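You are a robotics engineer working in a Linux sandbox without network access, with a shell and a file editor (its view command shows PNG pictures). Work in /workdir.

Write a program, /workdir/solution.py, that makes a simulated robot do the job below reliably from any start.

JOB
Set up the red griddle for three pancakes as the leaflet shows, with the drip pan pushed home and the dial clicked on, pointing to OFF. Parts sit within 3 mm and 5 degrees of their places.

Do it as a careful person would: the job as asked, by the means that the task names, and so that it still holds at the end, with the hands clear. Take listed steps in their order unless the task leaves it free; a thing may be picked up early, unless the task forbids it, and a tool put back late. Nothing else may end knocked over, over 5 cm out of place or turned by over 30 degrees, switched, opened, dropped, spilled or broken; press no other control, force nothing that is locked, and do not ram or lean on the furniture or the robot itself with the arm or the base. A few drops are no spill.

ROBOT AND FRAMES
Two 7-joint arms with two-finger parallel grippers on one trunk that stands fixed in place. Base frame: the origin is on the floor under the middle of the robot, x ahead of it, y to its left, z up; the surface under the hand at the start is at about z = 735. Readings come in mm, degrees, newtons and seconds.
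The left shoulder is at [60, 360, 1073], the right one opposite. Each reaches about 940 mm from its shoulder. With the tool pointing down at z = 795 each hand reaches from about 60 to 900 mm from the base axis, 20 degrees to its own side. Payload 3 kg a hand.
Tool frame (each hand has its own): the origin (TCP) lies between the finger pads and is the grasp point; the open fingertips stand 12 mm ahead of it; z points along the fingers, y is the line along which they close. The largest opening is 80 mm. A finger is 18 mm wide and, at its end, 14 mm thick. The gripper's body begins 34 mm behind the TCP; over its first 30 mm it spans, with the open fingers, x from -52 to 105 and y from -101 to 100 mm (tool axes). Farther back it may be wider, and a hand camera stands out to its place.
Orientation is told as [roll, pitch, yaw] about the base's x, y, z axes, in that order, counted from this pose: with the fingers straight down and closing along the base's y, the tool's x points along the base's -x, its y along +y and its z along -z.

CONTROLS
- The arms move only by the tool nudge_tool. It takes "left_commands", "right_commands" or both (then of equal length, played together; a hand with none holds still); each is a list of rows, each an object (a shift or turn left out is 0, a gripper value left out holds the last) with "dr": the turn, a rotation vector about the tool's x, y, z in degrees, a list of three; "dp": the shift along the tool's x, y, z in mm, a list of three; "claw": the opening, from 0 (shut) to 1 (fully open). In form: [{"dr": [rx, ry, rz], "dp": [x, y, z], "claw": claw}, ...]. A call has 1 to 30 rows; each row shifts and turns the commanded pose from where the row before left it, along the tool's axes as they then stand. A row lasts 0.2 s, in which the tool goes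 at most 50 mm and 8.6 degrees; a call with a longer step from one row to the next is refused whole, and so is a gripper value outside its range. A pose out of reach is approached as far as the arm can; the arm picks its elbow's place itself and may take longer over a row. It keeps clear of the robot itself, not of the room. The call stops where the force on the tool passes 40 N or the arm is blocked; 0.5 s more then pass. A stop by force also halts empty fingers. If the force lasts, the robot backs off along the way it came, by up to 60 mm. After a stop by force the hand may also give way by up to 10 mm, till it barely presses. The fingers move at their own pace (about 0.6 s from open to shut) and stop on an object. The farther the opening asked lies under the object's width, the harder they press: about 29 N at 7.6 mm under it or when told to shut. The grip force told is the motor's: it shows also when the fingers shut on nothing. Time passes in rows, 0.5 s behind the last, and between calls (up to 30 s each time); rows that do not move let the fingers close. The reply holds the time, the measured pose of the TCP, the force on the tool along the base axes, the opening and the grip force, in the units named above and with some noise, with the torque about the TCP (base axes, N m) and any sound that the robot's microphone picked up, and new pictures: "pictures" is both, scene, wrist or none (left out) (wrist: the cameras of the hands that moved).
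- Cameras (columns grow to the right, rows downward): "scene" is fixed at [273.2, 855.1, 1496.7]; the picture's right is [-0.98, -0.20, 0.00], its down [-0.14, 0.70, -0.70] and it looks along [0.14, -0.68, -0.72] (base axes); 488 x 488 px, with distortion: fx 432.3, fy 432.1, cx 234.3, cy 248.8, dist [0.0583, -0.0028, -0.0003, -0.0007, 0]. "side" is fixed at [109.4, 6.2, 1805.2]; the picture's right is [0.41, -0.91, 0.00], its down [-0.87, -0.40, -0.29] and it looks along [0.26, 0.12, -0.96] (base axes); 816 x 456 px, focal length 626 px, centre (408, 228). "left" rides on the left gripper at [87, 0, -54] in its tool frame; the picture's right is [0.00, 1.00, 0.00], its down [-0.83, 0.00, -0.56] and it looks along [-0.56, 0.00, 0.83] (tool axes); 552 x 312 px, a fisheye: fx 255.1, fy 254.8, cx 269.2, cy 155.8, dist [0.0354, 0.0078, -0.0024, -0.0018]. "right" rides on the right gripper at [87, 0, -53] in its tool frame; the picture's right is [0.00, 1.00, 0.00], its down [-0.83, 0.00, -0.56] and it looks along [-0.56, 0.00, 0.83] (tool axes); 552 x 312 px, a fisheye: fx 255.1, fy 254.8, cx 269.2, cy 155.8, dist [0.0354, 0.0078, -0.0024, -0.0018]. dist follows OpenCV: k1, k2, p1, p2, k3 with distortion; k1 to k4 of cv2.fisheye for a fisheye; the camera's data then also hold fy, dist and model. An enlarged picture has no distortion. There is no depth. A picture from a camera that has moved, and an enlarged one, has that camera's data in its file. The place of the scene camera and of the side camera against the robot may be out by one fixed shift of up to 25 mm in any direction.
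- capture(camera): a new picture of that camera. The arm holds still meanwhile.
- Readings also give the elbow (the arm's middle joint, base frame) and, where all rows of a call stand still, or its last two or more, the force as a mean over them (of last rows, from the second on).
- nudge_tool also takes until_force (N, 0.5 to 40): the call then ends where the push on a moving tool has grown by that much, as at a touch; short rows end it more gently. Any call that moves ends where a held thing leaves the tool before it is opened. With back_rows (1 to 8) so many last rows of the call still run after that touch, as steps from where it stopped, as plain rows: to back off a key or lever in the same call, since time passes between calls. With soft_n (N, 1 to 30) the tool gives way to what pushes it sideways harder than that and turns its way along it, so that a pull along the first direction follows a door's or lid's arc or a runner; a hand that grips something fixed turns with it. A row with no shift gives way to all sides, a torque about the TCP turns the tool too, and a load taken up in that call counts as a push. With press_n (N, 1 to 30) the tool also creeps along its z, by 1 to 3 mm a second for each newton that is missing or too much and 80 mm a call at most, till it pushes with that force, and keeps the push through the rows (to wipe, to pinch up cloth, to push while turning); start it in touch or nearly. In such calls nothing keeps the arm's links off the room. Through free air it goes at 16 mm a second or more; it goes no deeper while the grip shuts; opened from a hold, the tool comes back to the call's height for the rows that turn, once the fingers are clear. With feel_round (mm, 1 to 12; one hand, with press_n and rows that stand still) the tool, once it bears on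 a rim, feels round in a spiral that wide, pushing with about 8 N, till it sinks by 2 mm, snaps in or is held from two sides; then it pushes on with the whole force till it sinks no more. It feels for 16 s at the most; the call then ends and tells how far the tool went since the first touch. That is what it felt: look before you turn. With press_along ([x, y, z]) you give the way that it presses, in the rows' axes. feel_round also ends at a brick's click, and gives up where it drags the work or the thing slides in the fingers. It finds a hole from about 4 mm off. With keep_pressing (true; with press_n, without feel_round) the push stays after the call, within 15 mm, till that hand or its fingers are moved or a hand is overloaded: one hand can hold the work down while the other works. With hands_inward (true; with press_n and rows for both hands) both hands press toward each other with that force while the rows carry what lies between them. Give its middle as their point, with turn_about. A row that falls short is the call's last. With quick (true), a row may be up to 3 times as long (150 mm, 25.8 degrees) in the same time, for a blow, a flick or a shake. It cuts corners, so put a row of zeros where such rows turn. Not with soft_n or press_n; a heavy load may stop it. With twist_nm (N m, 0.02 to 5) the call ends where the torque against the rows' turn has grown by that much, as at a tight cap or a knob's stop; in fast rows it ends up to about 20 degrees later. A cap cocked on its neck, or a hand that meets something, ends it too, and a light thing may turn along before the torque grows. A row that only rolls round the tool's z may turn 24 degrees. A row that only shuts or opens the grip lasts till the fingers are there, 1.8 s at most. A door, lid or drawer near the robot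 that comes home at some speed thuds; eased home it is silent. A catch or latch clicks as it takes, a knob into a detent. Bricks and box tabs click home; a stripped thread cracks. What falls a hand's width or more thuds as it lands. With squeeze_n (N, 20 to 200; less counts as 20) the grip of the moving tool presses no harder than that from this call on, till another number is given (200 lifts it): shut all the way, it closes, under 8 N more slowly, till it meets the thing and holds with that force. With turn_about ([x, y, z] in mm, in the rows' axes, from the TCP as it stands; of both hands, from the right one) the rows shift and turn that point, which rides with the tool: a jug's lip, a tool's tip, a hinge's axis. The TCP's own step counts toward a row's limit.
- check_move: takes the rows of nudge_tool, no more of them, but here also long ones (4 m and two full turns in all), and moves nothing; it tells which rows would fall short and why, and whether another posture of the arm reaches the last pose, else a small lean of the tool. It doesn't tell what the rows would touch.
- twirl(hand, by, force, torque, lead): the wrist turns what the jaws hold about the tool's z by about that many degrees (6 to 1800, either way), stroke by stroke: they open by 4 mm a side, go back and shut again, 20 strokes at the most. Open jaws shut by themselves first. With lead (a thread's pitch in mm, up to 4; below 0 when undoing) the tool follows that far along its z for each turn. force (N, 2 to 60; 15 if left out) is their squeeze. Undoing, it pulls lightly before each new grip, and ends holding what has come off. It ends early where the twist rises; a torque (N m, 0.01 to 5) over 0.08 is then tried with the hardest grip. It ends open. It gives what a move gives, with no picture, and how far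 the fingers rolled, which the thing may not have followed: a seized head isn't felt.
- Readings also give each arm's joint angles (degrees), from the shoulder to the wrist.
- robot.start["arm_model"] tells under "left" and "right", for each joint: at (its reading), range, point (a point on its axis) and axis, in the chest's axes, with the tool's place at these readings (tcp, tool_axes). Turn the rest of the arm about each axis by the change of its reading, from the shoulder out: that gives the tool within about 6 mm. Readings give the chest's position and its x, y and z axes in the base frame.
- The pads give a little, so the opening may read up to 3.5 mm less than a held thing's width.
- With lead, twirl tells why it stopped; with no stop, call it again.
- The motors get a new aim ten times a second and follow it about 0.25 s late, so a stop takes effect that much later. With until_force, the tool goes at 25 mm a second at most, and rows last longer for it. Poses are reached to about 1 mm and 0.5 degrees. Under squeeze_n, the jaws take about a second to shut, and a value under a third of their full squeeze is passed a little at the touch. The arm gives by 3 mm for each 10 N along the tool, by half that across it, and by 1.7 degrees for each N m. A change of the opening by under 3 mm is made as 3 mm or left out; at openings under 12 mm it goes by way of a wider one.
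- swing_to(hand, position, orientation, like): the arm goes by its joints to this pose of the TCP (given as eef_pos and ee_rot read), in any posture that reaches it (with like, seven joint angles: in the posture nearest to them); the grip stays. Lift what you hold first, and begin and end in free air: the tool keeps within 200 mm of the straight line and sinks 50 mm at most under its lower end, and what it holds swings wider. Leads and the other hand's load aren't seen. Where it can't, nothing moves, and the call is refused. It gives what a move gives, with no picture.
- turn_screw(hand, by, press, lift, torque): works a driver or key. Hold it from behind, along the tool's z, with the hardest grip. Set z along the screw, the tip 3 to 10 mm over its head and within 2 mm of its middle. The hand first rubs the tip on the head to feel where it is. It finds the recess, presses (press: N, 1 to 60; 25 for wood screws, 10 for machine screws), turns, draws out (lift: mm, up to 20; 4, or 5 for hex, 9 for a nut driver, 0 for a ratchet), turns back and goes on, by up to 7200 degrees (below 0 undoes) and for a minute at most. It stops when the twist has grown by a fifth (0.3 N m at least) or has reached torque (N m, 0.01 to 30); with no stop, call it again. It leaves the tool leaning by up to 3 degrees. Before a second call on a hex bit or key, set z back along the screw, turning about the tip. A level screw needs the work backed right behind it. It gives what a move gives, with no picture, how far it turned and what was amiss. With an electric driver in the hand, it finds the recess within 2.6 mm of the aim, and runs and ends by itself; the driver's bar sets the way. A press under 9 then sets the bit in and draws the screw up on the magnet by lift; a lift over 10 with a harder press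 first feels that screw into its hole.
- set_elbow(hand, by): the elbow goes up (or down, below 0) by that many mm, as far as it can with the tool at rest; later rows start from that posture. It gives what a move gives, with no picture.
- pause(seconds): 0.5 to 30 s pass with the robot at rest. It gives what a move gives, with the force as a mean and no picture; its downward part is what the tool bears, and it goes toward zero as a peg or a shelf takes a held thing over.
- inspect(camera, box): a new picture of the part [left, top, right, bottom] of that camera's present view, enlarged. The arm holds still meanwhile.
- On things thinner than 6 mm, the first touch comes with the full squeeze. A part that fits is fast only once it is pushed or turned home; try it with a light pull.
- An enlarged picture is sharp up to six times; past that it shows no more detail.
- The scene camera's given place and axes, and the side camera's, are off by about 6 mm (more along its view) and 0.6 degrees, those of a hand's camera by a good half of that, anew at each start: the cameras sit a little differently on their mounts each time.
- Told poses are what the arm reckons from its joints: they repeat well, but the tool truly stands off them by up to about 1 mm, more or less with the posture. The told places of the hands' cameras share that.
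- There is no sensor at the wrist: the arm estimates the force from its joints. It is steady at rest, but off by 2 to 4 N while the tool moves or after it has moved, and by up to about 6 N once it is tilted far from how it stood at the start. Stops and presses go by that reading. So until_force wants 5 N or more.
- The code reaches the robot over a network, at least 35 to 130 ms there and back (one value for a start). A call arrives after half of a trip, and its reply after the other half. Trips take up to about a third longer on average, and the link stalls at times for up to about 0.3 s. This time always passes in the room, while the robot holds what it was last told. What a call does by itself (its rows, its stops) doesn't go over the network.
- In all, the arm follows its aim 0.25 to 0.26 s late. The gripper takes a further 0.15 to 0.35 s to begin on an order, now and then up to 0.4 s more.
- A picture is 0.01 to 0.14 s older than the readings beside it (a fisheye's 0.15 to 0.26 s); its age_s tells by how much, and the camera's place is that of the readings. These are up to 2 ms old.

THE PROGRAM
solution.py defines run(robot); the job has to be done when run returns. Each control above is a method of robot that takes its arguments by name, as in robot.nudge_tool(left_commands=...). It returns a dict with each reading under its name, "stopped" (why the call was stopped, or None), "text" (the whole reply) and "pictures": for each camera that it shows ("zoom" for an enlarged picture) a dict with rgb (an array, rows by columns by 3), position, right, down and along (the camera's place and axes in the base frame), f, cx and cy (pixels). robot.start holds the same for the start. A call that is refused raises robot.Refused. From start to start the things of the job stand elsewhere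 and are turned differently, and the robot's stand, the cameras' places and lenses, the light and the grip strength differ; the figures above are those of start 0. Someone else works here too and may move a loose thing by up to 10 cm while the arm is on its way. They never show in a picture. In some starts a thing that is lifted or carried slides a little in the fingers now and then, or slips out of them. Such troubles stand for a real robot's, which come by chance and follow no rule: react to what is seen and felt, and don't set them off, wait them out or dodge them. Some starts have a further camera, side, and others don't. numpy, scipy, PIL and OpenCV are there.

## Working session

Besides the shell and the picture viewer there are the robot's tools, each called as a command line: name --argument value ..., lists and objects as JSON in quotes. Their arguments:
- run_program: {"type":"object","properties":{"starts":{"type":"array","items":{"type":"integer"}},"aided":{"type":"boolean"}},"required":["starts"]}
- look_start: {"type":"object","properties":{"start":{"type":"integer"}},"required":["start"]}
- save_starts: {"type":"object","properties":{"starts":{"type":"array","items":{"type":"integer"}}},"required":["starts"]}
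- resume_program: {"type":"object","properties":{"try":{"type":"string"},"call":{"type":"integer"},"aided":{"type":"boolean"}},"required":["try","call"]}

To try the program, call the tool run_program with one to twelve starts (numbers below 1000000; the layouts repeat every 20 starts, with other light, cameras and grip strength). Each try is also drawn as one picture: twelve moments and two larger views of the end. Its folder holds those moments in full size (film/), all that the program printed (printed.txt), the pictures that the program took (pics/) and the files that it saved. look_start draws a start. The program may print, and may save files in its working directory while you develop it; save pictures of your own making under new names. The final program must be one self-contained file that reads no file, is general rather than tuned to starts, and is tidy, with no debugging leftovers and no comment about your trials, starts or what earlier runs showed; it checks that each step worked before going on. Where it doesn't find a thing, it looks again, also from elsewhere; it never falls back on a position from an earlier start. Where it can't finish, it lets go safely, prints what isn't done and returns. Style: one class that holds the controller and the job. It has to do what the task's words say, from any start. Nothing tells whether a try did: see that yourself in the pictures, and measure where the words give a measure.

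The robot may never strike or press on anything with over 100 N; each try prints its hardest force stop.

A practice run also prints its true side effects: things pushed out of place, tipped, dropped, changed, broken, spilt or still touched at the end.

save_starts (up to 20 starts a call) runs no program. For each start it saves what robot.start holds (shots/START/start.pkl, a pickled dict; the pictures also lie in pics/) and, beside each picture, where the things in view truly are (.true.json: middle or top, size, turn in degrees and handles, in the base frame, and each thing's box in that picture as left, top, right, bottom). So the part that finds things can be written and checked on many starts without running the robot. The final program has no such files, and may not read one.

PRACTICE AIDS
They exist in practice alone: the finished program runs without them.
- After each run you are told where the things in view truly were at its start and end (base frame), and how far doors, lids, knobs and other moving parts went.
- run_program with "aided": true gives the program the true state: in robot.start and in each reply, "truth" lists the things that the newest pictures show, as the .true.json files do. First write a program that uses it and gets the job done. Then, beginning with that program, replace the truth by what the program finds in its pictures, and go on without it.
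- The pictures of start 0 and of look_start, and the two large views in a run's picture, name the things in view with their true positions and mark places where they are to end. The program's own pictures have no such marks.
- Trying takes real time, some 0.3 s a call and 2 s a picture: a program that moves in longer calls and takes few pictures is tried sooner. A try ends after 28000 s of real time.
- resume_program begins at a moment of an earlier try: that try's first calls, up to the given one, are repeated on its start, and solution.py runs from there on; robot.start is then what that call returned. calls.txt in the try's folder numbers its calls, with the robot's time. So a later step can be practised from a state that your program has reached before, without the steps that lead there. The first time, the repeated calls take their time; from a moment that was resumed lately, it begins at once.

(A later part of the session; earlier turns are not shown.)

```bash
cd /workdir && ls -la . src dev runs && cat src/00_head.py
```

```text
.:
total 72
drwxr-xr-x  8 agent agent  4096 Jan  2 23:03 .
drwxr-xr-x 22 root  root   4096 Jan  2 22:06 ..
drwxr-xr-x  2 agent agent  4096 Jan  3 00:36 dev
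drwxr-xr-x  2 agent agent  4096 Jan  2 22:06 pics
drwxr-xr-x 12 agent agent  4096 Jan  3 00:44 runs
drwxr-xr-x 22 agent agent  4096 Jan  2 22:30 shots
-rw-r--r--  1 agent agent 36025 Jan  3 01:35 solution.py
drwxr-xr-x  2 agent agent  4096 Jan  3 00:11 src
drwxr-xr-x  3 agent agent  4096 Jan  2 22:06 start0

dev:
total 88
drwxr-xr-x 2 agent agent  4096 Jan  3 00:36 .
drwxr-xr-x 8 agent agent  4096 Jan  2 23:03 ..
-rw-r--r-- 1 agent agent  3062 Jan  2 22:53 ba.py
-rw-r--r-- 1 agent agent  3479 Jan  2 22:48 base.py
-rw-r--r-- 1 agent agent   222 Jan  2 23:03 build.py
-rw-r--r-- 1 agent agent 36025 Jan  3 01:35 core.py
-rw-r--r-- 1 agent agent  3324 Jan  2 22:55 meas.py
-rw-r--r-- 1 agent agent   723 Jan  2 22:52 mont.py
-rw-r--r-- 1 agent agent  3950 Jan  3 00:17 ol.py
-rw-r--r-- 1 agent agent  6093 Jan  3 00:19 t_exp.py
-rw-r--r-- 1 agent agent  6885 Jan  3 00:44 t_exp2.py
-rw-r--r-- 1 agent agent  1208 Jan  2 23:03 t_survey.py

runs:
total 48
drwxr-xr-x 12 agent agent 4096 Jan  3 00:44 .
drwxr-xr-x  8 agent agent 4096 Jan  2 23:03 ..
drwxr-xr-x  4 agent agent 4096 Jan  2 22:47 002_start0
drwxr-xr-x  4 agent agent 4096 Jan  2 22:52 003_start0
drwxr-xr-x  4 agent agent 4096 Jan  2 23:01 004_start0
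drwxr-xr-x  4 agent agent 4096 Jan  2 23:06 005_start0
drwxr-xr-x  4 agent agent 4096 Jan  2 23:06 005_start1
drwxr-xr-x  4 agent agent 4096 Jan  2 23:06 005_start2
drwxr-xr-x  4 agent agent 4096 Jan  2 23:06 005_start3
drwxr-xr-x  4 agent agent 4096 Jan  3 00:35 006_start0
drwxr-xr-x  4 agent agent 4096 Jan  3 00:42 007_start0
drwxr-xr-x  4 agent agent 4096 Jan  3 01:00 008_start0

src:
total 56
drwxr-xr-x 2 agent agent  4096 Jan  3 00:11 .
drwxr-xr-x 8 agent agent  4096 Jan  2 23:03 ..
-rw-r--r-- 1 agent agent  7616 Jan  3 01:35 00_head.py
-rw-r--r-- 1 agent agent  4731 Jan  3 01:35 10_shapes.py
-rw-r--r-- 1 agent agent  4439 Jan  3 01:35 20_arm.py
-rw-r--r-- 1 agent agent 12418 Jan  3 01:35 30_camera.py
-rw-r--r-- 1 agent agent  6821 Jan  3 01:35 40_find.py
"""Sets up the red pancake griddle in the order of its leaflet.

Parts are found by fitting edge models to enlarged hand-camera pictures. Each one is looked at again
before it is gripped, measured in the fingers next to its place, set down by feel and checked afterwards.
Lengths are mm, angles degrees, poses 4 x 4 matrices in the base frame. A part's own frame has its
origin under its middle, z up, and y toward the back of the griddle once it is in place.
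"""
from types import SimpleNamespace

import cv2
import numpy as np
from scipy.optimize import least_squares
from scipy.spatial import cKDTree
from scipy.spatial.transform import Rotation

HANDS = ("left", "right")
SIDE = {"left": 1, "right": -1}
DOWN = np.diag([-1.0, 1.0, -1.0, 1.0])
UP = np.array([0.0, 0.0, 1.0])
OPENING = 80.0
TABLE = 735.0
BOARD = 8.0
CELL, LAYER = 3.0, 6.0
NEVER = 1000.0


def shift(x=0.0, y=0.0, z=0.0):
    pose = np.eye(4)
    pose[:3, 3] = x, y, z
    return pose


def turn(x=0.0, y=0.0, z=0.0):
    pose = np.eye(4)
    pose[:3, :3] = cv2.Rodrigues(np.radians(np.array([x, y, z], float)))[0]
    return pose


def carry(pose, points):
    return np.asarray(points, float) @ pose[:3, :3].T + pose[:3, 3]


def inverse(pose):
    back = np.eye(4)
    back[:3, :3] = pose[:3, :3].T
    back[:3, 3] = -pose[:3, :3].T @ pose[:3, 3]
    return back


def rotvec(pose):
    return Rotation.from_matrix(pose[:3, :3]).as_rotvec(degrees=True)


def length(vector):
    return np.linalg.norm(vector, axis=-1)


def wrap(angle):
    return (angle + 180.0) % 360.0 - 180.0


def heading(pose):
    """The turn about the vertical that is left when the pose's lean is taken out."""
    return np.degrees(np.arctan2(pose[1, 0] - pose[0, 1], pose[0, 0] + pose[1, 1]))


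def lean(pose):
    return np.degrees(np.arccos(np.clip(pose[2, 2], -1, 1)))


def displaced(pose, step, pivot):
    """The pose shifted by step[:3] and turned by step[3:] about a point, all in base axes."""
    return shift(*(pivot + step[:3])) @ turn(*step[3:6]) @ shift(*-pivot) @ pose


def raised(pose, level):
    return shift(z=max(0.0, level - pose[2, 3])) @ pose


# An edge is a list of rows: point, tangent, way to the darker side (zero if unknown), 1 for a thin dark line,
# and the side from which it has to be seen (zero for any).
def line(a, b, darker=(0, 0, 0), thin=0, facing=(0, 0, 0), step=5.0):
    a, b = np.array(a, float), np.array(b, float)
    count = max(3, int(length(b - a) / step))
    points = a + (np.arange(count)[:, None] + 0.5) / count * (b - a)
    return np.c_[points, np.tile([*(b - a) / length(b - a), *darker, thin, *facing], (count, 1))]


def circle(radius, z, darker=0, facing=0, x=0.0, y=0.0, count=48):
    """darker and facing are -1 for the inside and 1 for the outside."""
    angle = (np.arange(count) + 0.5) * 2 * np.pi / count
    out = np.c_[np.cos(angle), np.sin(angle), np.zeros(count)]
    return np.c_[out * radius + [x, y, z], np.cross(UP, out), out * darker, np.zeros(count), out * facing]


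def frame(half_x, half_y, z, darker=0, facing=0, y=0.0, corner=5.0, step=5.0):
    """The four sides of a level rectangle, without its corners."""
    sides = []
    for out in np.array([(0, -1, 0), (0, 1, 0), (-1, 0, 0), (1, 0, 0)]):
        middle = out * (half_x, half_y, 0) + (0, y, z)
        along = np.cross(UP, out) * (half_x - corner, half_y - corner, 0)
        sides.append(line(middle - along, middle + along, out * darker, facing=out * facing, step=step))
    return np.vstack(sides)


def dark_block(half_x, half_y, low, high, y, corner):
    """The outline that a dark block shows against anything lighter."""
    return np.vstack([frame(half_x, half_y, high, -1, -1, y, corner, 3), frame(half_x, half_y, low, -1, 1, y, corner, 3)])


def block(low, high, step=6.0):
    """Points on the faces of a box."""
    axes = [np.linspace(a, b, int((b - a) / step) + 2) for a, b in zip(low, high)]
    points = np.stack(np.meshgrid(*axes), -1).reshape(-1, 3)
    return points[((points == low) | (points == high)).any(1)]


def lathe(*profile):
    """Points on a round surface through the pairs of radius and height."""
    levels = np.vstack([np.linspace(a, b, int(length(np.subtract(b, a)) / 6) + 2) for a, b in zip(profile, profile[1:])])
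    return np.vstack([circle(radius, z, count=int(radius * 1.2) + 1)[:, :3] for radius, z in levels])


def grip(x, y, z, yaw, opening, width, slant=0.0, cost=0.0):
    """A way to hold a part. At yaw 0 the fingers close along y with the camera at -x; slant leans the hand to that side."""
    return SimpleNamespace(pose=shift(x, y, z) @ turn(z=yaw) @ turn(y=-slant) @ DOWN, opening=opening, width=width, cost=cost)


def shape(edges, cloud, middle, boxes=(), tubes=(), outlines=(), dark=(), grips=(), round=False):
    """boxes (low, high) and tubes (radius, low, high, closed) hide what is behind them; outlines are the (radius, low,
    high, darker) of round walls, whose edges in a picture depend on the view; dark are points that look nearly black."""
    cloud = np.vstack(cloud)
    return SimpleNamespace(edges=np.vstack(edges), cloud=cloud, middle=middle * UP, boxes=np.reshape(boxes, (-1, 2, 3)).astype(float),
                           tubes=tubes, outlines=outlines, dark=np.reshape(dark, (-1, 3)), grips=grips, round=round,
                           bounds=np.array([[cloud.min(0), cloud.max(0)]]), size=2 * length(cloud - middle * UP).max())


def gripper(width):
    """The hand as boxes in its tool frame: the body, the box on its back, the camera, the wrist and two fingers."""
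    boxes = [[(-26, -101, -100), (26, 101, -34)], [(-52, -21, -82), (-25, 21, -47)], [(25, -8, -90), (75, 8, -58)],
             [(72, -22, -76), (106, 22, -38)], [(-46, -46, -200), (46, 46, -100)]]
    for half, inner, outer, low, high in ((12, 15, 26, -36, -26), (11, 9, 25, -26, -16), (10, 4, 19, -16, -7), (9, 0, 14, -7, 12)):
        for s in (-1, 1):
            ys = sorted((s * (width / 2 + inner), s * (width / 2 + outer)))
            boxes.append([(-half, ys[0], low), (half, ys[1], high)])
    return np.array(boxes, float)


def gap(pose, boxes, cloud):
    """The least distance between boxes at a pose and points, up to 30 mm."""
    local = carry(inverse(pose), cloud)
    local = local[((local > boxes[:, 0].min(0) - 30) & (local < boxes[:, 1].max(0) + 30)).all(1)]
    outside = np.maximum(boxes[:, :1] - local, local - boxes[:, 1:])
    return (length(np.maximum(outside, 0)) + np.minimum(outside.max(2), 0)).min(initial=30.0)


def lowest(pose, boxes):
    return (boxes * pose[2, :3]).min(1).sum(1) + pose[2, 3]


def crosses(start, end, boxes, tubes=()):
    """Which of the rays from the points start to the point end pass through a box or a tube's wall."""
    way = end - start
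    way = np.where(abs(way) < 1e-9, 1e-9, way)
    limits = (boxes[:, :, None] - start) / way
    enter, leave = limits.min(1).max(2), limits.max(1).min(2)
    hit = ((enter < leave) & (leave > 0) & (enter < 1)).any(0)
    a, b, c = (way[:, :2] ** 2).sum(1), (way[:, :2] * start[:, :2]).sum(1), (start[:, :2] ** 2).sum(1)
    for radius, low, high, closed in tubes:
        root = b * b - a * (c - radius ** 2)
        near, far = ((-b + s * np.sqrt(np.maximum(root, 0))) / a for s in (-1, 1))
        first, last = np.sort([(low - start[:, 2]) / way[:, 2], (high - start[:, 2]) / way[:, 2]], axis=0)
        first = np.maximum(first, 0)
        if closed:
            hit |= (root > 0) & (np.maximum(near, first) < np.minimum(far, last))
        else:
            hit |= (root > 0) & (((near > first) & (near < last)) | ((far > first) & (far < last)))
    return hit
```

```bash
cd /workdir && cat src/10_shapes.py src/20_arm.py
```

```text
RECESS = shift(0, 31, 46.2)
SEATS = [shift(x, -5, 5) for x in (-86, 0, 86)]
SLOT = shift(-70, -66.5, 9)
SHAFT = shift(99.7, -58, 47.5)
LEVEL = (5, 5, 0.3, 0.02, 0.02, 3)

SHAPES = {
    "griddle": shape(
        [line((-113, 31 + 29 * row, 46.2), (113, 31 + 29 * row, 46.2), thin=1, step=8) for row in (-1, 0, 1)]
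        + [line((115 * s, 31 - 2 * s, 46.2), (115 * s, 31 - 27 * s, 46.2), thin=1, step=3) for s in (-1, 1)]
        + [frame(132.2, 47.2, 46.2, 1, y=31, corner=2), frame(143.1, 57.6, 52, y=31, corner=10),
           line((-133, -88, 46), (133, -88, 46)), line((-155, -66, 46), (-155, 66, 46)), line((155, -66, 46), (155, 66, 46)),
           circle(4.6, 46, x=33.5, y=-56, count=12), circle(9, 47.5, -1, x=99.7, y=-58, count=20)],
        [block((-155, -88, 0), (155, 88, 46), 9), frame(140, 54, 52, y=31, corner=0)[:, :3], carry(SHAFT, lathe((3, 0), (3, 12)))], 46,
        boxes=[[(-154, -87, 0), (154, 87, 45.5)], [(-142, -26, 45), (142, -20, 51.6)], [(-142, 82, 45), (142, 88, 51.6)],
               [(-142, -20, 45), (-136, 82, 51.6)], [(136, -20, 45), (142, 82, 51.6)]]),
    "leaflet": shape(
        [line((-200, 0, 4), (200, 0, 4), step=12)] + [line((210 * s, 3, 9), (210 * s, 90, 159), step=12) for s in (-1, 1)],
        [line((-210, 0.58 * z, z + 4), (210, 0.58 * z, z + 4), step=12)[:, :3] for z in range(0, 265, 10)], 4),
    "plate": shape(
        [frame(135, 50, 5, 0, -1, step=7), frame(135, 50, 0, 0, 1, step=7),
         line((-125, 48.7, 29.7), (125, 48.7, 29.7), (0, -1, 0), facing=(0, -1, 0), step=8),
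         line((-125, 45, 5), (125, 45, 5), (0, 1, 0), facing=(0, -1, 0), step=8)]
        + [circle(radius, z, darker, facing, seat[0, 3], seat[1, 3], 28) for seat in SEATS
           for radius, z, darker, facing in ((34.6, 9, 1, 1), (34.6, 5, -1, 1), (33, 9, -1, -1), (31.8, 5, 1, -1))],
        [block((-135, -50, 0), (135, 50, 5), 9), block((-131, 45, 5), (131, 49, 30))], 5,
        boxes=[[(-134.5, -49.5, 0.3), (134.5, 49.5, 4.7)], [(-130, 45.5, 4), (130, 48.3, 29.3)]],
        dark=[(x, y, 5) for x in range(-120, 121, 40) for y in (-40, 0, 36)],
        grips=[grip(x, 47, 23, yaw, 20, 4.5, cost=abs(x) / 30) for x in (0, -30, 30) for yaw in (0, 180)]),
    "ring": shape(
        [circle(29.9, 40, -1), circle(30.9, 40, 0, -1), circle(29.9, 0, 0, -1), circle(30.9, 0, 0, 1)],
        [lathe((31, 0), (31, 40))], 30, tubes=[(30.4, 0.3, 39.6, False)], outlines=[(30.9, 2, 38, 0)], round=True,
        grips=[grip(0, 0, 38, 0, 80, 61.5)] + [grip(0, 30.4 * s, 40, 0, 18, 2.5, cost=0.6) for s in (-1, 1)]),
    "collar": shape(
        [circle(28, 52, -1), circle(28.5, 52, 0, -1), circle(28, 0, 0, -1), circle(28.5, 0, 0, 1)],
        [lathe((28.5, 0), (28.5, 52))], 40, tubes=[(28.25, 0.2, 51.7, False)], outlines=[(28.5, 2, 50, 0)], round=True,
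        grips=[grip(0, 28.2 * s, 54, 0, 18, 2.2) for s in (-1, 1)]),
    "cover": shape(
        [circle(37.4, 0), circle(37.5, 3.5, 0, -1), circle(11, 88.4, -1, -1, count=40), circle(11, 78, -1, 1, count=40)],
        [lathe((39, 0), (39, 52), (34, 62), (22, 69), (11, 71), (11, 90), (0, 90))], 60,
        tubes=[(10.5, 78.5, 88, True)], outlines=[(39, 4, 48, 0), (11, 79, 87, -1)], round=True,
        dark=circle(4, 90, count=4)[:, :3], grips=[grip(0, 0, 85, 0, 46, 21.5)]),
    "pan": shape(
        [line((29.4 * s, -18, 16), (29.4 * s, 41, 16), step=4) for s in (-1, 1)]
        + [line((-25, 45.4, 16), (25, 45.4, 16), step=4), dark_block(34.9, 1.6, 0.5, 22, -23.6, 1), dark_block(12.8, 9.8, 3, 19, -35.8, 2)],
        [block((-30, -22, 0), (30, 46, 16)), block((-35, -25, 0), (35, -22, 22)), block((-13, -46, 3), (13, -26, 19))], 16,
        boxes=[[(-34.5, -24.8, 0.9), (34.5, -22.4, 21.6)], [(-12.4, -45.2, 3.4), (12.4, -24, 18.6)], [(-29, -22, 0.5), (29, 45, 15)]],
        dark=[(x, y, 19) for x in (-7, 7) for y in (-40, -32)],
        grips=[grip(0, -37.5, 16.5, 90, 44, 26, slant, slant / 30) for slant in (0, 10)]),
    "dial": shape(
        [circle(15.9, 0, 0, 1, count=32), circle(15.9, 2.6, count=32), circle(13.2, 2.6, -1, 1, count=32),
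         circle(13.1, 16.7, count=32), circle(11.9, 18, 0, 1, count=32),
         line((-0.8, 0, 18.2), (0.8, 0, 18.2), (0, 1, 0)), line((-0.8, 12.4, 18.2), (0.8, 12.4, 18.2), (0, -1, 0))]
        + [line((1.3 * s, 0.5, 18.2), (1.3 * s, 12, 18.2), (-s, 0, 0), step=0.8) for s in (-1, 1)],
        [lathe((16, 0), (13, 18), (0, 18))], 14, tubes=[(12.8, 0, 16.3, True), (15.6, 0.2, 2.3, True)], outlines=[(13.15, 4, 16, 0)],
        dark=[(0, y, 18.2) for y in (3, 6, 9)],
        grips=[grip(0, 0, 18, 90 + yaw, 48, 27, slant, abs(yaw) / 60) for yaw in (-30, -15, 0, 15, 30) for slant in (12, 20)]),
}
KIT = {"plate": 1, "ring": 3, "collar": 3, "cover": 3, "pan": 1, "dial": 1}


class GriddleJob:
    def __init__(self, robot):
        self.robot = robot
        self.reading = dict(robot.start)
        self.stopped = None
        self.rng = np.random.default_rng(0)
        self.griddle = None
        self.parts = []
        self.held = {hand: None for hand in HANDS}
        self.mount = {hand: inverse(self.tool(hand)) @ self.told_camera(robot.start["pictures"][hand]) for hand in HANDS}
        self.mount_error = {hand: np.eye(4) for hand in HANDS}
        self.shoulder = {hand: np.add(robot.start["chest position"], robot.start["arm_model"][hand]["point"][0])
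                         for hand in HANDS}

    # ------------------------------------------------------------------ arms

    def call(self, control, **arguments):
        reply = getattr(self.robot, control)(**arguments)
        self.reading.update(reply)
        return reply

    def tool(self, hand):
        pose = shift(*self.reading[hand + "_eef_pos"])
        pose[:3, :3] = Rotation.from_euler("xyz", self.reading[hand + "_ee_rot"], degrees=True).as_matrix()
        return pose @ DOWN

    def width(self, hand):
        return self.reading[hand + "_grip_width"]

    def force(self, hand):
        return np.array(self.reading[hand + "_contact_force"], float)

    def bearing(self, hand, pose):
        offset = pose[:3, 3] - self.shoulder[hand]
        return np.degrees(np.arctan2(offset[1], offset[0]))

    def wrist_yaw(self, hand, pose):
        """The tool's yaw, counted through the range of the last joint rather than across its gap."""
        middle = self.bearing(hand, pose) - 45 * SIDE[hand]
        return middle + wrap(heading(pose @ DOWN) - middle)

    def strain(self, hand, pose):
        """0 for a pose that the arm takes with its elbow up and room to spare, 1 or more at its limits."""
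        flange = pose[:3, 3] - 207 * pose[:3, 2] - self.shoulder[hand]
        across = flange - (flange @ pose[:3, 2]) * pose[:3, 2]
        span = length(flange - 88 * across / length(across))
        twist = abs(self.wrist_yaw(hand, pose) - self.bearing(hand, pose) + 45 * SIDE[hand])
        return max(0.0, (span - 640) / 70, (330 - span) / 100, (twist - 125) / 35)

    def path(self, hand, start, goal, step, swing=8.0):
        """Poses along a straight line, with lean and yaw changing evenly."""
        yaws = [self.wrist_yaw(hand, pose) for pose in (start, goal)]
        leans = [rotvec(pose @ DOWN @ turn(z=-yaw)) for pose, yaw in zip((start, goal), yaws)]
        way = goal[:3, 3] - start[:3, 3]
        count = int(max(length(way) / step, (abs(yaws[1] - yaws[0]) + length(leans[1] - leans[0])) / swing)) + 1
        return [shift(*(start[:3, 3] + t * way)) @ turn(*(leans[0] + t * (leans[1] - leans[0])))
                @ turn(z=yaws[0] + t * (yaws[1] - yaws[0])) @ DOWN for t in np.arange(1, count + 1) / count]

    def rows(self, hand, goals, step, swing=8.0):
        poses = [self.tool(hand)]
        for goal in goals:
            poses += self.path(hand, poses[-1], goal, step, swing)
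        steps = [inverse(a) @ b for a, b in zip(poses, poses[1:])]
        return [{"dp": s[:3, 3].tolist(), "dr": rotvec(s).tolist()} for s in steps]

    def nudge(self, hand, rows, **options):
        for first in range(0, len(rows), 30):
            self.stopped = self.call("nudge_tool", **{hand + "_commands": rows[first:first + 30]}, **options)["stopped"]
            if self.stopped:
                break

    def miss(self, hand, goal):
        error = inverse(self.tool(hand)) @ goal
        return length(error[:3, 3]), length(rotvec(error))

    def move(self, hand, *goals, step=45.0, opening=None, rest=0, **options):
        """Goes through the goals on straight lines; tells whether the last one was reached."""
        rows = self.rows(hand, goals, step) + [{} for _ in range(rest)]
        if opening is not None:
            rows[0]["claw"] = float(np.clip(opening / OPENING, 0, 1))
        self.nudge(hand, rows, **options)
        distance, angle = self.miss(hand, goals[-1])
        return not self.stopped and distance < 8 and angle < 3

    def park(self, hand):
        """Takes the empty hand up and out of the other's way, and puts its elbow back up."""
        here = self.tool(hand)
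        home = shift(440, 520 * SIDE[hand], TABLE + 380) @ DOWN
        if length(here[:3, 3] - home[:3, 3]) > 20:
            self.move(hand, shift(z=max(0.0, TABLE + 280 - here[2, 3])) @ here, home)
```

```bash
cd /workdir && cat src/30_camera.py src/40_find.py
```

```text
    # ------------------------------------------------------------------ pictures

    @staticmethod
    def told_camera(picture):
        pose = shift(*picture["position"])
        pose[:3, :3] = Rotation.from_matrix(np.c_[picture["right"], picture["down"], picture["along"]]).as_matrix()
        return pose

    def camera(self, view):
        return view.told @ self.mount_error[view.hand]

    def project(self, view, points):
        """Pixels of base-frame points, and the mm that one pixel spans at each."""
        local = carry(inverse(self.camera(view)), points)
        scale = np.maximum(local[..., 2], 1.0) / view.f
        return local[..., :2] / scale[..., None] + view.centre, scale

    def picture(self, hand, target=None, size=None):
        """An enlarged picture, about size mm wide, of a point; without one, of all that fits."""
        lens = self.robot.start["pictures"][hand]
        rows, columns = lens["rgb"].shape[:2]
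        half, centre = rows // 2 - 1, np.array([lens["cx"], lens["cy"]])
        if target is not None:
            local = carry(inverse(self.tool(hand) @ self.mount[hand]), target)
            off_axis = np.arctan2(length(local[:2]), local[2])
            centre = centre + lens["f"] * off_axis * local[:2] / max(length(local[:2]), 1e-6)
            half = int(np.clip(lens["f"] * np.arctan(size / 2 / length(local)), columns / 12, half))
        u, v = np.clip(centre, half, [columns - 1 - half, rows - 1 - half]).astype(int).tolist()
        zoom = self.call("inspect", camera=hand, box=[u - half, v - half, u + half, v + half])["pictures"]["zoom"]
        return SimpleNamespace(hand=hand, tool=self.tool(hand), width=self.width(hand), told=self.told_camera(zoom),
                               f=zoom["f"], centre=np.array([zoom["cx"], zoom["cy"]]), rgb=zoom["rgb"], cache={})

    def viewpoint(self, hand, target, distance, yaw, slant):
        """The tool pose from which the camera sees the target along its axis, slant off the vertical."""
        mount = self.mount[hand]
        pitch = np.degrees(np.arccos(mount[2, 2])) - slant
        pose = turn(z=yaw) @ turn(y=pitch) @ DOWN
        return shift(*(target - carry(pose @ mount, (0, 0, distance)))) @ pose

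    @staticmethod
    def slopes(view, blur):
        """The colour gradients of a picture at one blur, and the size of those that are only grain."""
        if blur not in view.cache:
            image = cv2.GaussianBlur(np.sqrt(view.rgb.astype(np.float32) / 255), (0, 0), blur)
            dx, dy = (cv2.Sobel(image, cv2.CV_32F, k, 1 - k, scale=blur / 8) for k in (1, 0))
            grain = np.percentile(np.sqrt((dx[::4, ::4] ** 2 + dy[::4, ::4] ** 2).sum(2)), 30)
            view.cache[blur] = dx, dy, 2 * float(grain) + 0.002
        return view.cache[blur]

    def directions(self, view, spread):
        """Per pixel, the doubled angle of the edges within spread pixels, as a vector whose length is their certainty."""
        if ("directions", spread) not in view.cache:
            dx, dy, grain = self.slopes(view, 1.0)
            xx, yy, xy = (dx * dx).sum(2), (dy * dy).sum(2), (dx * dy).sum(2)
            field = np.dstack([xx - yy, 2 * xy, xx + yy]) / np.sqrt(xx + yy + grain ** 2)[..., None]
            field = cv2.GaussianBlur(field, (0, 0), spread)
            view.cache["directions", spread] = field[..., :2] / (field[..., 2:] + grain)
        return view.cache["directions", spread]

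    @staticmethod
    def sample(image, pixels):
        flat = pixels.reshape(-1, 2).astype(np.float32)
        padded = np.resize(flat, (len(flat) // 1024 + 1, 1024, 2))
        values = cv2.remap(image, padded, None, cv2.INTER_LINEAR, borderMode=cv2.BORDER_REPLICATE)
        return values.reshape(-1, *image.shape[2:])[:len(flat)].reshape(*pixels.shape[:-1], *image.shape[2:])

    def in_sight(self, view, points, others=()):
        """Which points are in the picture and hidden neither by the fingers nor by other things."""
        pixels, _ = self.project(view, points)
        seen = ((pixels > 4) & (pixels < len(view.rgb) - 5)).all(1)
        eye = self.camera(view)[:3, 3]
        solids = [(view.tool, gripper(view.width)[5:] + [[-1], [1]], ())]
        for pose, boxes, tubes in solids + [(thing.pose, SHAPES[thing.kind].boxes, SHAPES[thing.kind].tubes) for thing in others]:
            back = inverse(pose)
            seen[seen] = ~crosses(carry(back, points[seen]), carry(back, eye), boxes, tubes)
        return seen

    @staticmethod
    def outline(kind, eye):
        """The rows of a shape's edges that an eye in its frame can see."""
        model = SHAPES[kind]
        rows = [model.edges]
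        for radius, low, high, darker in model.outlines:
            if length(eye[:2]) > 1.3 * radius:
                for s in (-1, 1):
                    angle = np.arctan2(eye[1], eye[0]) + s * np.arccos(radius / length(eye[:2]))
                    out = np.array([np.cos(angle), np.sin(angle), 0])
                    rows.append(line(radius * out + low * UP, radius * out + high * UP, darker * out, step=(high - low) / 9))
        rows = np.vstack(rows)
        rows = rows[((eye - rows[:, :3]) * rows[:, 10:]).sum(1) >= 0]
        return rows[~crosses(rows[:, :3], eye, model.boxes, model.tubes)]

    def edges(self, view, kind, pose, others=()):
        rows = self.outline(kind, carry(inverse(pose), self.camera(view)[:3, 3]))
        return rows[self.in_sight(view, carry(pose, rows[:, :3]), others)]

    def normals(self, view, points, tangents):
        pixels, scale = self.project(view, points)
        along = self.project(view, points + 0.1 * tangents)[0] - pixels
        along /= length(along)[..., None] + 1e-12
        return pixels, np.stack([-along[..., 1], along[..., 0]], -1), scale

    # ------------------------------------------------------------------ fitting

    def match(self, view, rows, pose, reach):
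        """For each row of edges, the nearby edge in the picture: its pixel, the normal and its strength (0 to 1)."""
        points = carry(pose, rows[:, :3])
        pixels, normal, scale = self.normals(view, points, rows[:, 3:6] @ pose[:3, :3].T)
        darker = self.project(view, points + 0.1 * rows[:, 6:9] @ pose[:3, :3].T)[0] - pixels
        sign = np.where(length(rows[:, 6:9]) > 0, -np.sign((darker * normal).sum(1)), 0)[:, None]
        span = max(2.0, reach / np.median(scale))
        blur = 1.0 if span < 12 else 2.0
        dx, dy, grain = self.slopes(view, blur)
        offsets = np.linspace(-span, span, int(np.clip(4 * span / blur, 12, 80)) // 2 * 2 + 1)
        across = pixels[:, None] + offsets[:, None] * normal[:, None]
        tangent = np.c_[normal[:, 1], -normal[:, 0]]
        spots = across + np.array([-2.0, 0, 2.0])[:, None, None, None] * blur * tangent[:, None]
        gx, gy = self.sample(dx, spots).mean(0), self.sample(dy, spots).mean(0)
        over = gx * normal[:, None, :1] + gy * normal[:, None, 1:]
        aslant = gx * tangent[:, None, :1] + gy * tangent[:, None, 1:]
        response = np.maximum(length(over) - 1.5 * length(aslant), 0) * (sign * over.sum(2) >= 0)
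        valley = np.gradient(over.mean(2), offsets, axis=1) * 3 * blur
        response = np.where(rows[:, 9:10] > 0, np.maximum(valley, 0), response)
        left, mid, right = response[:, :-2], response[:, 1:-1], response[:, 2:]
        merit = np.sqrt(mid) * ((mid > left) & (mid >= right)) * np.exp(-0.7 * (offsets[1:-1] / span) ** 2)
        index = np.arange(len(rows)), merit.argmax(1)
        fraction = 0.5 * (left - right)[index] / np.minimum((left - 2 * mid + right)[index], -1e-9)
        found = offsets[1:-1][index[1]] + np.clip(fraction, -1, 1) * (offsets[1] - offsets[0])
        strength = (merit[index] > 0) * mid[index] ** 2 / (mid[index] ** 2 + grain ** 2)
        return pixels + found[:, None] * normal, normal, strength

    def fit(self, kind, pose, views, reach=3.0, doubt=(5, 5, 5, 5, 5, 5), others=(), calibrate=False):
        """Moves a shape onto its edges in the views. doubt says how far the first pose may be off along and about
        the base axes. With calibrate, the camera's mount is fitted too. Returns the pose and the share of edges found."""
        hand = views[0].hand
        stiffness = 1 / np.square([*doubt, 3, 3, 3, 0.4, 0.4, 0.4])
        total = np.zeros(12)
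        free = 12 if calibrate else 6
        share = 0.0
        for reach in np.geomspace(reach, 0.7, 5):
            matches = [(view, rows, *self.match(view, rows, pose, reach))
                       for view, rows in ((view, self.edges(view, kind, pose, others)) for view in views) if len(rows) > 5]
            if not matches:
                return pose, 0.0
            for _ in range(4):
                pivot = carry(pose, SHAPES[kind].middle)
                jacobians, errors, weights, hits = [], [], [], []
                for view, rows, goal, normal, strength in matches:
                    camera = self.camera(view)
                    points = carry(pose, rows[:, :3])
                    local = carry(inverse(camera), points)
                    pixels, scale = self.project(view, points)
                    error = ((pixels - goal) * normal).sum(1) * scale
                    pull = np.c_[normal, -(normal * local[:, :2]).sum(1) / local[:, 2]]
                    in_base = pull @ camera[:3, :3].T
                    jacobians.append(np.c_[in_base, np.radians(np.cross(points - pivot, in_base)),
                                           -pull, -np.radians(np.cross(local, pull))])
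                    noise = np.hypot(scale, 0.25)
                    errors.append(error)
                    weights.append(strength / noise ** 2 / (1 + (error / np.maximum(0.3 * reach, 0.6 * noise)) ** 2) ** 2 / 4)
                    hits.append(strength * (abs(error) < 0.4 + noise))
                jacobian, error, weight = np.vstack(jacobians)[:, :free], np.concatenate(errors), np.concatenate(weights)
                step = -np.linalg.solve(jacobian.T * weight @ jacobian + np.diag(stiffness[:free]),
                                        jacobian.T @ (weight * error) + (stiffness * total)[:free])
                total[:free] += step
                pose = displaced(pose, step, pivot)
                if calibrate:
                    self.mount_error[hand] = self.mount_error[hand] @ shift(*step[6:9]) @ turn(*step[9:])
                share = float(np.concatenate(hits).mean())
        return pose, share

    def agreement(self, view, rows, poses, blur):
        """For each pose and row, how well the picture's edges within about blur mm run along the row (-1 to 1)."""
        turns = poses[:, :3, :3].transpose(0, 2, 1)
        pixels, normal, scale = self.normals(view, rows[:, :3] @ turns + poses[:, None, :3, 3], rows[:, 3:6] @ turns)
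        spread = float(2.0 ** np.clip(np.round(np.log2(blur / np.median(scale))), 0, 4))
        field = self.sample(self.directions(view, spread), pixels)
        return field[..., 0] * (normal[..., 0] ** 2 - normal[..., 1] ** 2) + field[..., 1] * 2 * normal[..., 0] * normal[..., 1]

    def search(self, kind, pose, views, doubt, others=(), rounds=6, count=160):
        """Tries poses at random round the given one, ever closer to the best. Returns that and its agreement."""
        doubt = np.array(doubt, float)
        pivot = carry(pose, SHAPES[kind].middle)
        seen = [(view, rows[::len(rows) // 70 + 1]) for view, rows in
                ((view, self.edges(view, kind, pose, others)) for view in views) if len(rows) > 10]
        if not seen:
            return pose, 0.0
        mean, cover = np.zeros(6), np.diag(doubt ** 2)
        for blur in np.geomspace(max(doubt[0] / 2, 1.0), 0.8, rounds):
            steps = self.rng.multivariate_normal(mean, cover, count, method="cholesky")
            steps[0] = mean
            poses = np.tile(pose, (count, 1, 1))
            turns = Rotation.from_rotvec(steps[:, 3:], degrees=True).as_matrix()
            poses[:, :3, :3] = turns @ pose[:3, :3]
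            poses[:, :3, 3] = turns @ (pose[:3, 3] - pivot) + pivot + steps[:, :3]
            scores = np.hstack([self.agreement(view, rows, poses, blur) for view, rows in seen]).mean(1)
            best = np.argsort(0.004 * ((steps / doubt) ** 2).sum(1) - scores)[:count // 10]
            mean, cover = steps[best].mean(0), 1.2 * np.cov(steps[best].T) + 0.15 * cover
        return poses[best[0]], float(scores[best[0]])

    # ------------------------------------------------------------------ finding things

    def plan_view(self, view, low, high, z, step):
        """The picture laid on a level plane: the plane's points, their colours and which of them the view sees."""
        points = np.stack(np.meshgrid(np.arange(low[0], high[0], step), np.arange(low[1], high[1], step), [z]), -1)[:, :, 0]
        seen = self.in_sight(view, points.reshape(-1, 3)).reshape(points.shape[:2])
        return points, self.sample(view.rgb, self.project(view, points)[0]).astype(float), seen

    def spot_griddle(self, view):
        """A first pose of the griddle, from the shape of its red top; None if that isn't in the picture."""
        points, colour, seen = self.plan_view(view, (200, -400), (950, 750), TABLE + 46, 3.0)
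        red = seen & (colour[..., 0] > 1.7 * colour[..., 1]) & (colour[..., 0] > 50) & (colour[..., 2] > 0.72 * colour[..., 1])
        count, labels, stats, _ = cv2.connectedComponentsWithStats(cv2.morphologyEx(red.astype(np.uint8), cv2.MORPH_CLOSE, np.ones((3, 3))))
        if count < 2 or stats[1:, cv2.CC_STAT_AREA].max() < 600:
            return None
        middle = points[labels == 1 + stats[1:, cv2.CC_STAT_AREA].argmax()].mean(0)
        poses = np.array([shift(middle[0], middle[1], TABLE) @ turn(z=yaw) @ shift(x, y)
                          for yaw in range(-138, -41, 4) for x in range(-60, 61, 6) for y in range(0, 85, 6)])
        scores = self.agreement(view, SHAPES["griddle"].edges[::4], poses, 3.0).mean(1)
        tries = [self.fit("griddle", self.search("griddle", poses[i], [view], (4, 4, 2, 0.1, 0.1, 2))[0], [view], doubt=LEVEL)
                 for i in np.argsort(-scores)[:4]]
        pose, share = max(tries, key=lambda found: found[1])
        return pose if share > 0.4 else None

    def solve_mount(self, hand, views, guess):
        """Finds how the hand's camera really sits, from views of the griddle from several sides. Returns the
        griddle's pose, or None if the views don't agree on it."""
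        corners = carry(RECESS, [(x, y, 0) for x in (-130, 130) for y in (-100, 50)])
        loose, sightings = (7, 7, 6, 0.6, 0.6, 1.5), []
        self.mount_error[hand] = np.eye(4)
        for view in views:
            pose, share = max((self.fit("griddle", self.search("griddle", guess, [view], loose, count=300)[0], [view], doubt=loose)
                               for _ in range(3)), key=lambda found: found[1])
            if share > 0.6:
                sightings.append((view, carry(inverse(view.told) @ pose, corners)))
        if len(sightings) < 3:
            return None

        def unpack(x):
            return shift(*x[:3]) @ turn(*x[3:6]), shift(*x[6:8], TABLE - guess[2, 3]) @ guess @ turn(z=x[8])

        def errors(x):
            mount_error, pose = unpack(x)
            gaps = [carry(view.told @ mount_error, local) - carry(pose, corners) for view, local in sightings]
            return np.r_[np.ravel(gaps) / 0.6, x[:3] / 3, x[3:6] / 0.4]

        self.mount_error[hand], pose = unpack(least_squares(errors, np.zeros(9), loss="soft_l1").x)
        pose, share = self.fit("griddle", pose, [view for view, _ in sightings], 2.0, LEVEL, calibrate=True)
        return pose if share > 0.6 else None

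    def edge_map(self, views, low, high):
        """The level edges that the views show, as doubled directions in the complex plane, by height, x and y."""
        z, x, y = np.meshgrid(TABLE + np.arange(0, 150, LAYER), *(np.arange(low[k], high[k], CELL) for k in (0, 1)), indexing="ij")
        grid = np.stack([x, y, z], -1)
        total, count = np.zeros(x.shape, np.complex64), np.zeros(x.shape, np.float32)
        for view in views:
            seen = self.in_sight(view, grid[5].reshape(-1, 3)).reshape(x.shape[1:])
            if seen.sum() < 100:
                continue
            rows, columns = (slice(index.min(), index.max() + 2) for index in np.nonzero(seen))
            pixels, scale = self.project(view, grid[:, rows, columns])
            field = self.sample(self.directions(view, float(np.clip(np.round(2 / np.median(scale)), 2, 8))), pixels)
            spots = pixels @ (1, 1j)
            forward = np.gradient(spots, axis=1) + 1j * np.gradient(spots, axis=2)
            inside = seen[rows, columns] & ((pixels > 3) & (pixels < len(view.rgb) - 4)).all(-1)
            total[:, rows, columns] -= inside * (forward / abs(forward)) ** 2 * (field @ (1, -1j))
            count[:, rows, columns] += inside
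        return total / (count + 0.5)

    def proposals(self, kind, edge_map, low, rests, count):
        """The poses at which a shape's view from above best matches an edge map, given the ways it may rest."""
        field = np.pad(edge_map, ((0, 0), (50, 50), (50, 50)))
        real, imaginary = field.real.copy(), field.imag.copy()
        scores = np.zeros((len(rests), *edge_map.shape[1:]), np.float32)
        for score, rest in zip(scores, rests):
            rows = self.outline(kind, carry(inverse(rest), (0, 0, 350)))
            rows = rows[np.linspace(0, len(rows) - 1, 64).astype(int)]
            cells = np.round(carry(rest, rows[:, :3]) / (CELL, CELL, LAYER)).astype(int) + (50, 50, 0)
            for (x, y, z), along in zip(cells, (rows[:, 3:6] @ rest[:2, :3].T @ (1, 1j)) ** 2):
                window = np.clip(z, 0, len(field) - 1), slice(x, x + score.shape[0]), slice(y, y + score.shape[1])
                score += real[window] * np.float32(along.real) + imaginary[window] * np.float32(along.imag)
        poses = []
        for _ in range(count):
            best, x, y = np.unravel_index(scores.argmax(), scores.shape)
            poses.append(shift(low[0] + x * CELL, low[1] + y * CELL, TABLE) @ rests[best])
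            alike = [np.trace(rest[:3, :3].T @ rests[best][:3, :3]) > 2 for rest in rests]
            scores[alike, max(0, x - 7):x + 8, max(0, y - 7):y + 8] = -1
        return poses

    def best_views(self, views, kind, pose, count=4):
        """The views that show most of a thing, from nearest above it."""
        points = carry(pose, SHAPES[kind].cloud[::9])
        shown = [self.in_sight(view, points).mean() for view in views]
        merit = [share / length(self.camera(view)[:3, 3] - pose[:3, 3]) for share, view in zip(shown, views)]
        return [views[i] for i in np.argsort(merit)[::-1][:count] if shown[i] > 0.4]

    def brightness(self, views, points):
        """How bright the points are, as a share of the light parts of their pictures."""
        shares = []
        for view in views:
            pixels = self.project(view, points[self.in_sight(view, points)])[0]
            if len(pixels):
                shares += list(self.sample(view.rgb, pixels).max(1) / np.percentile(view.rgb[::8, ::8].max(2), 85))
        return np.median(shares) if shares else 1.0
```

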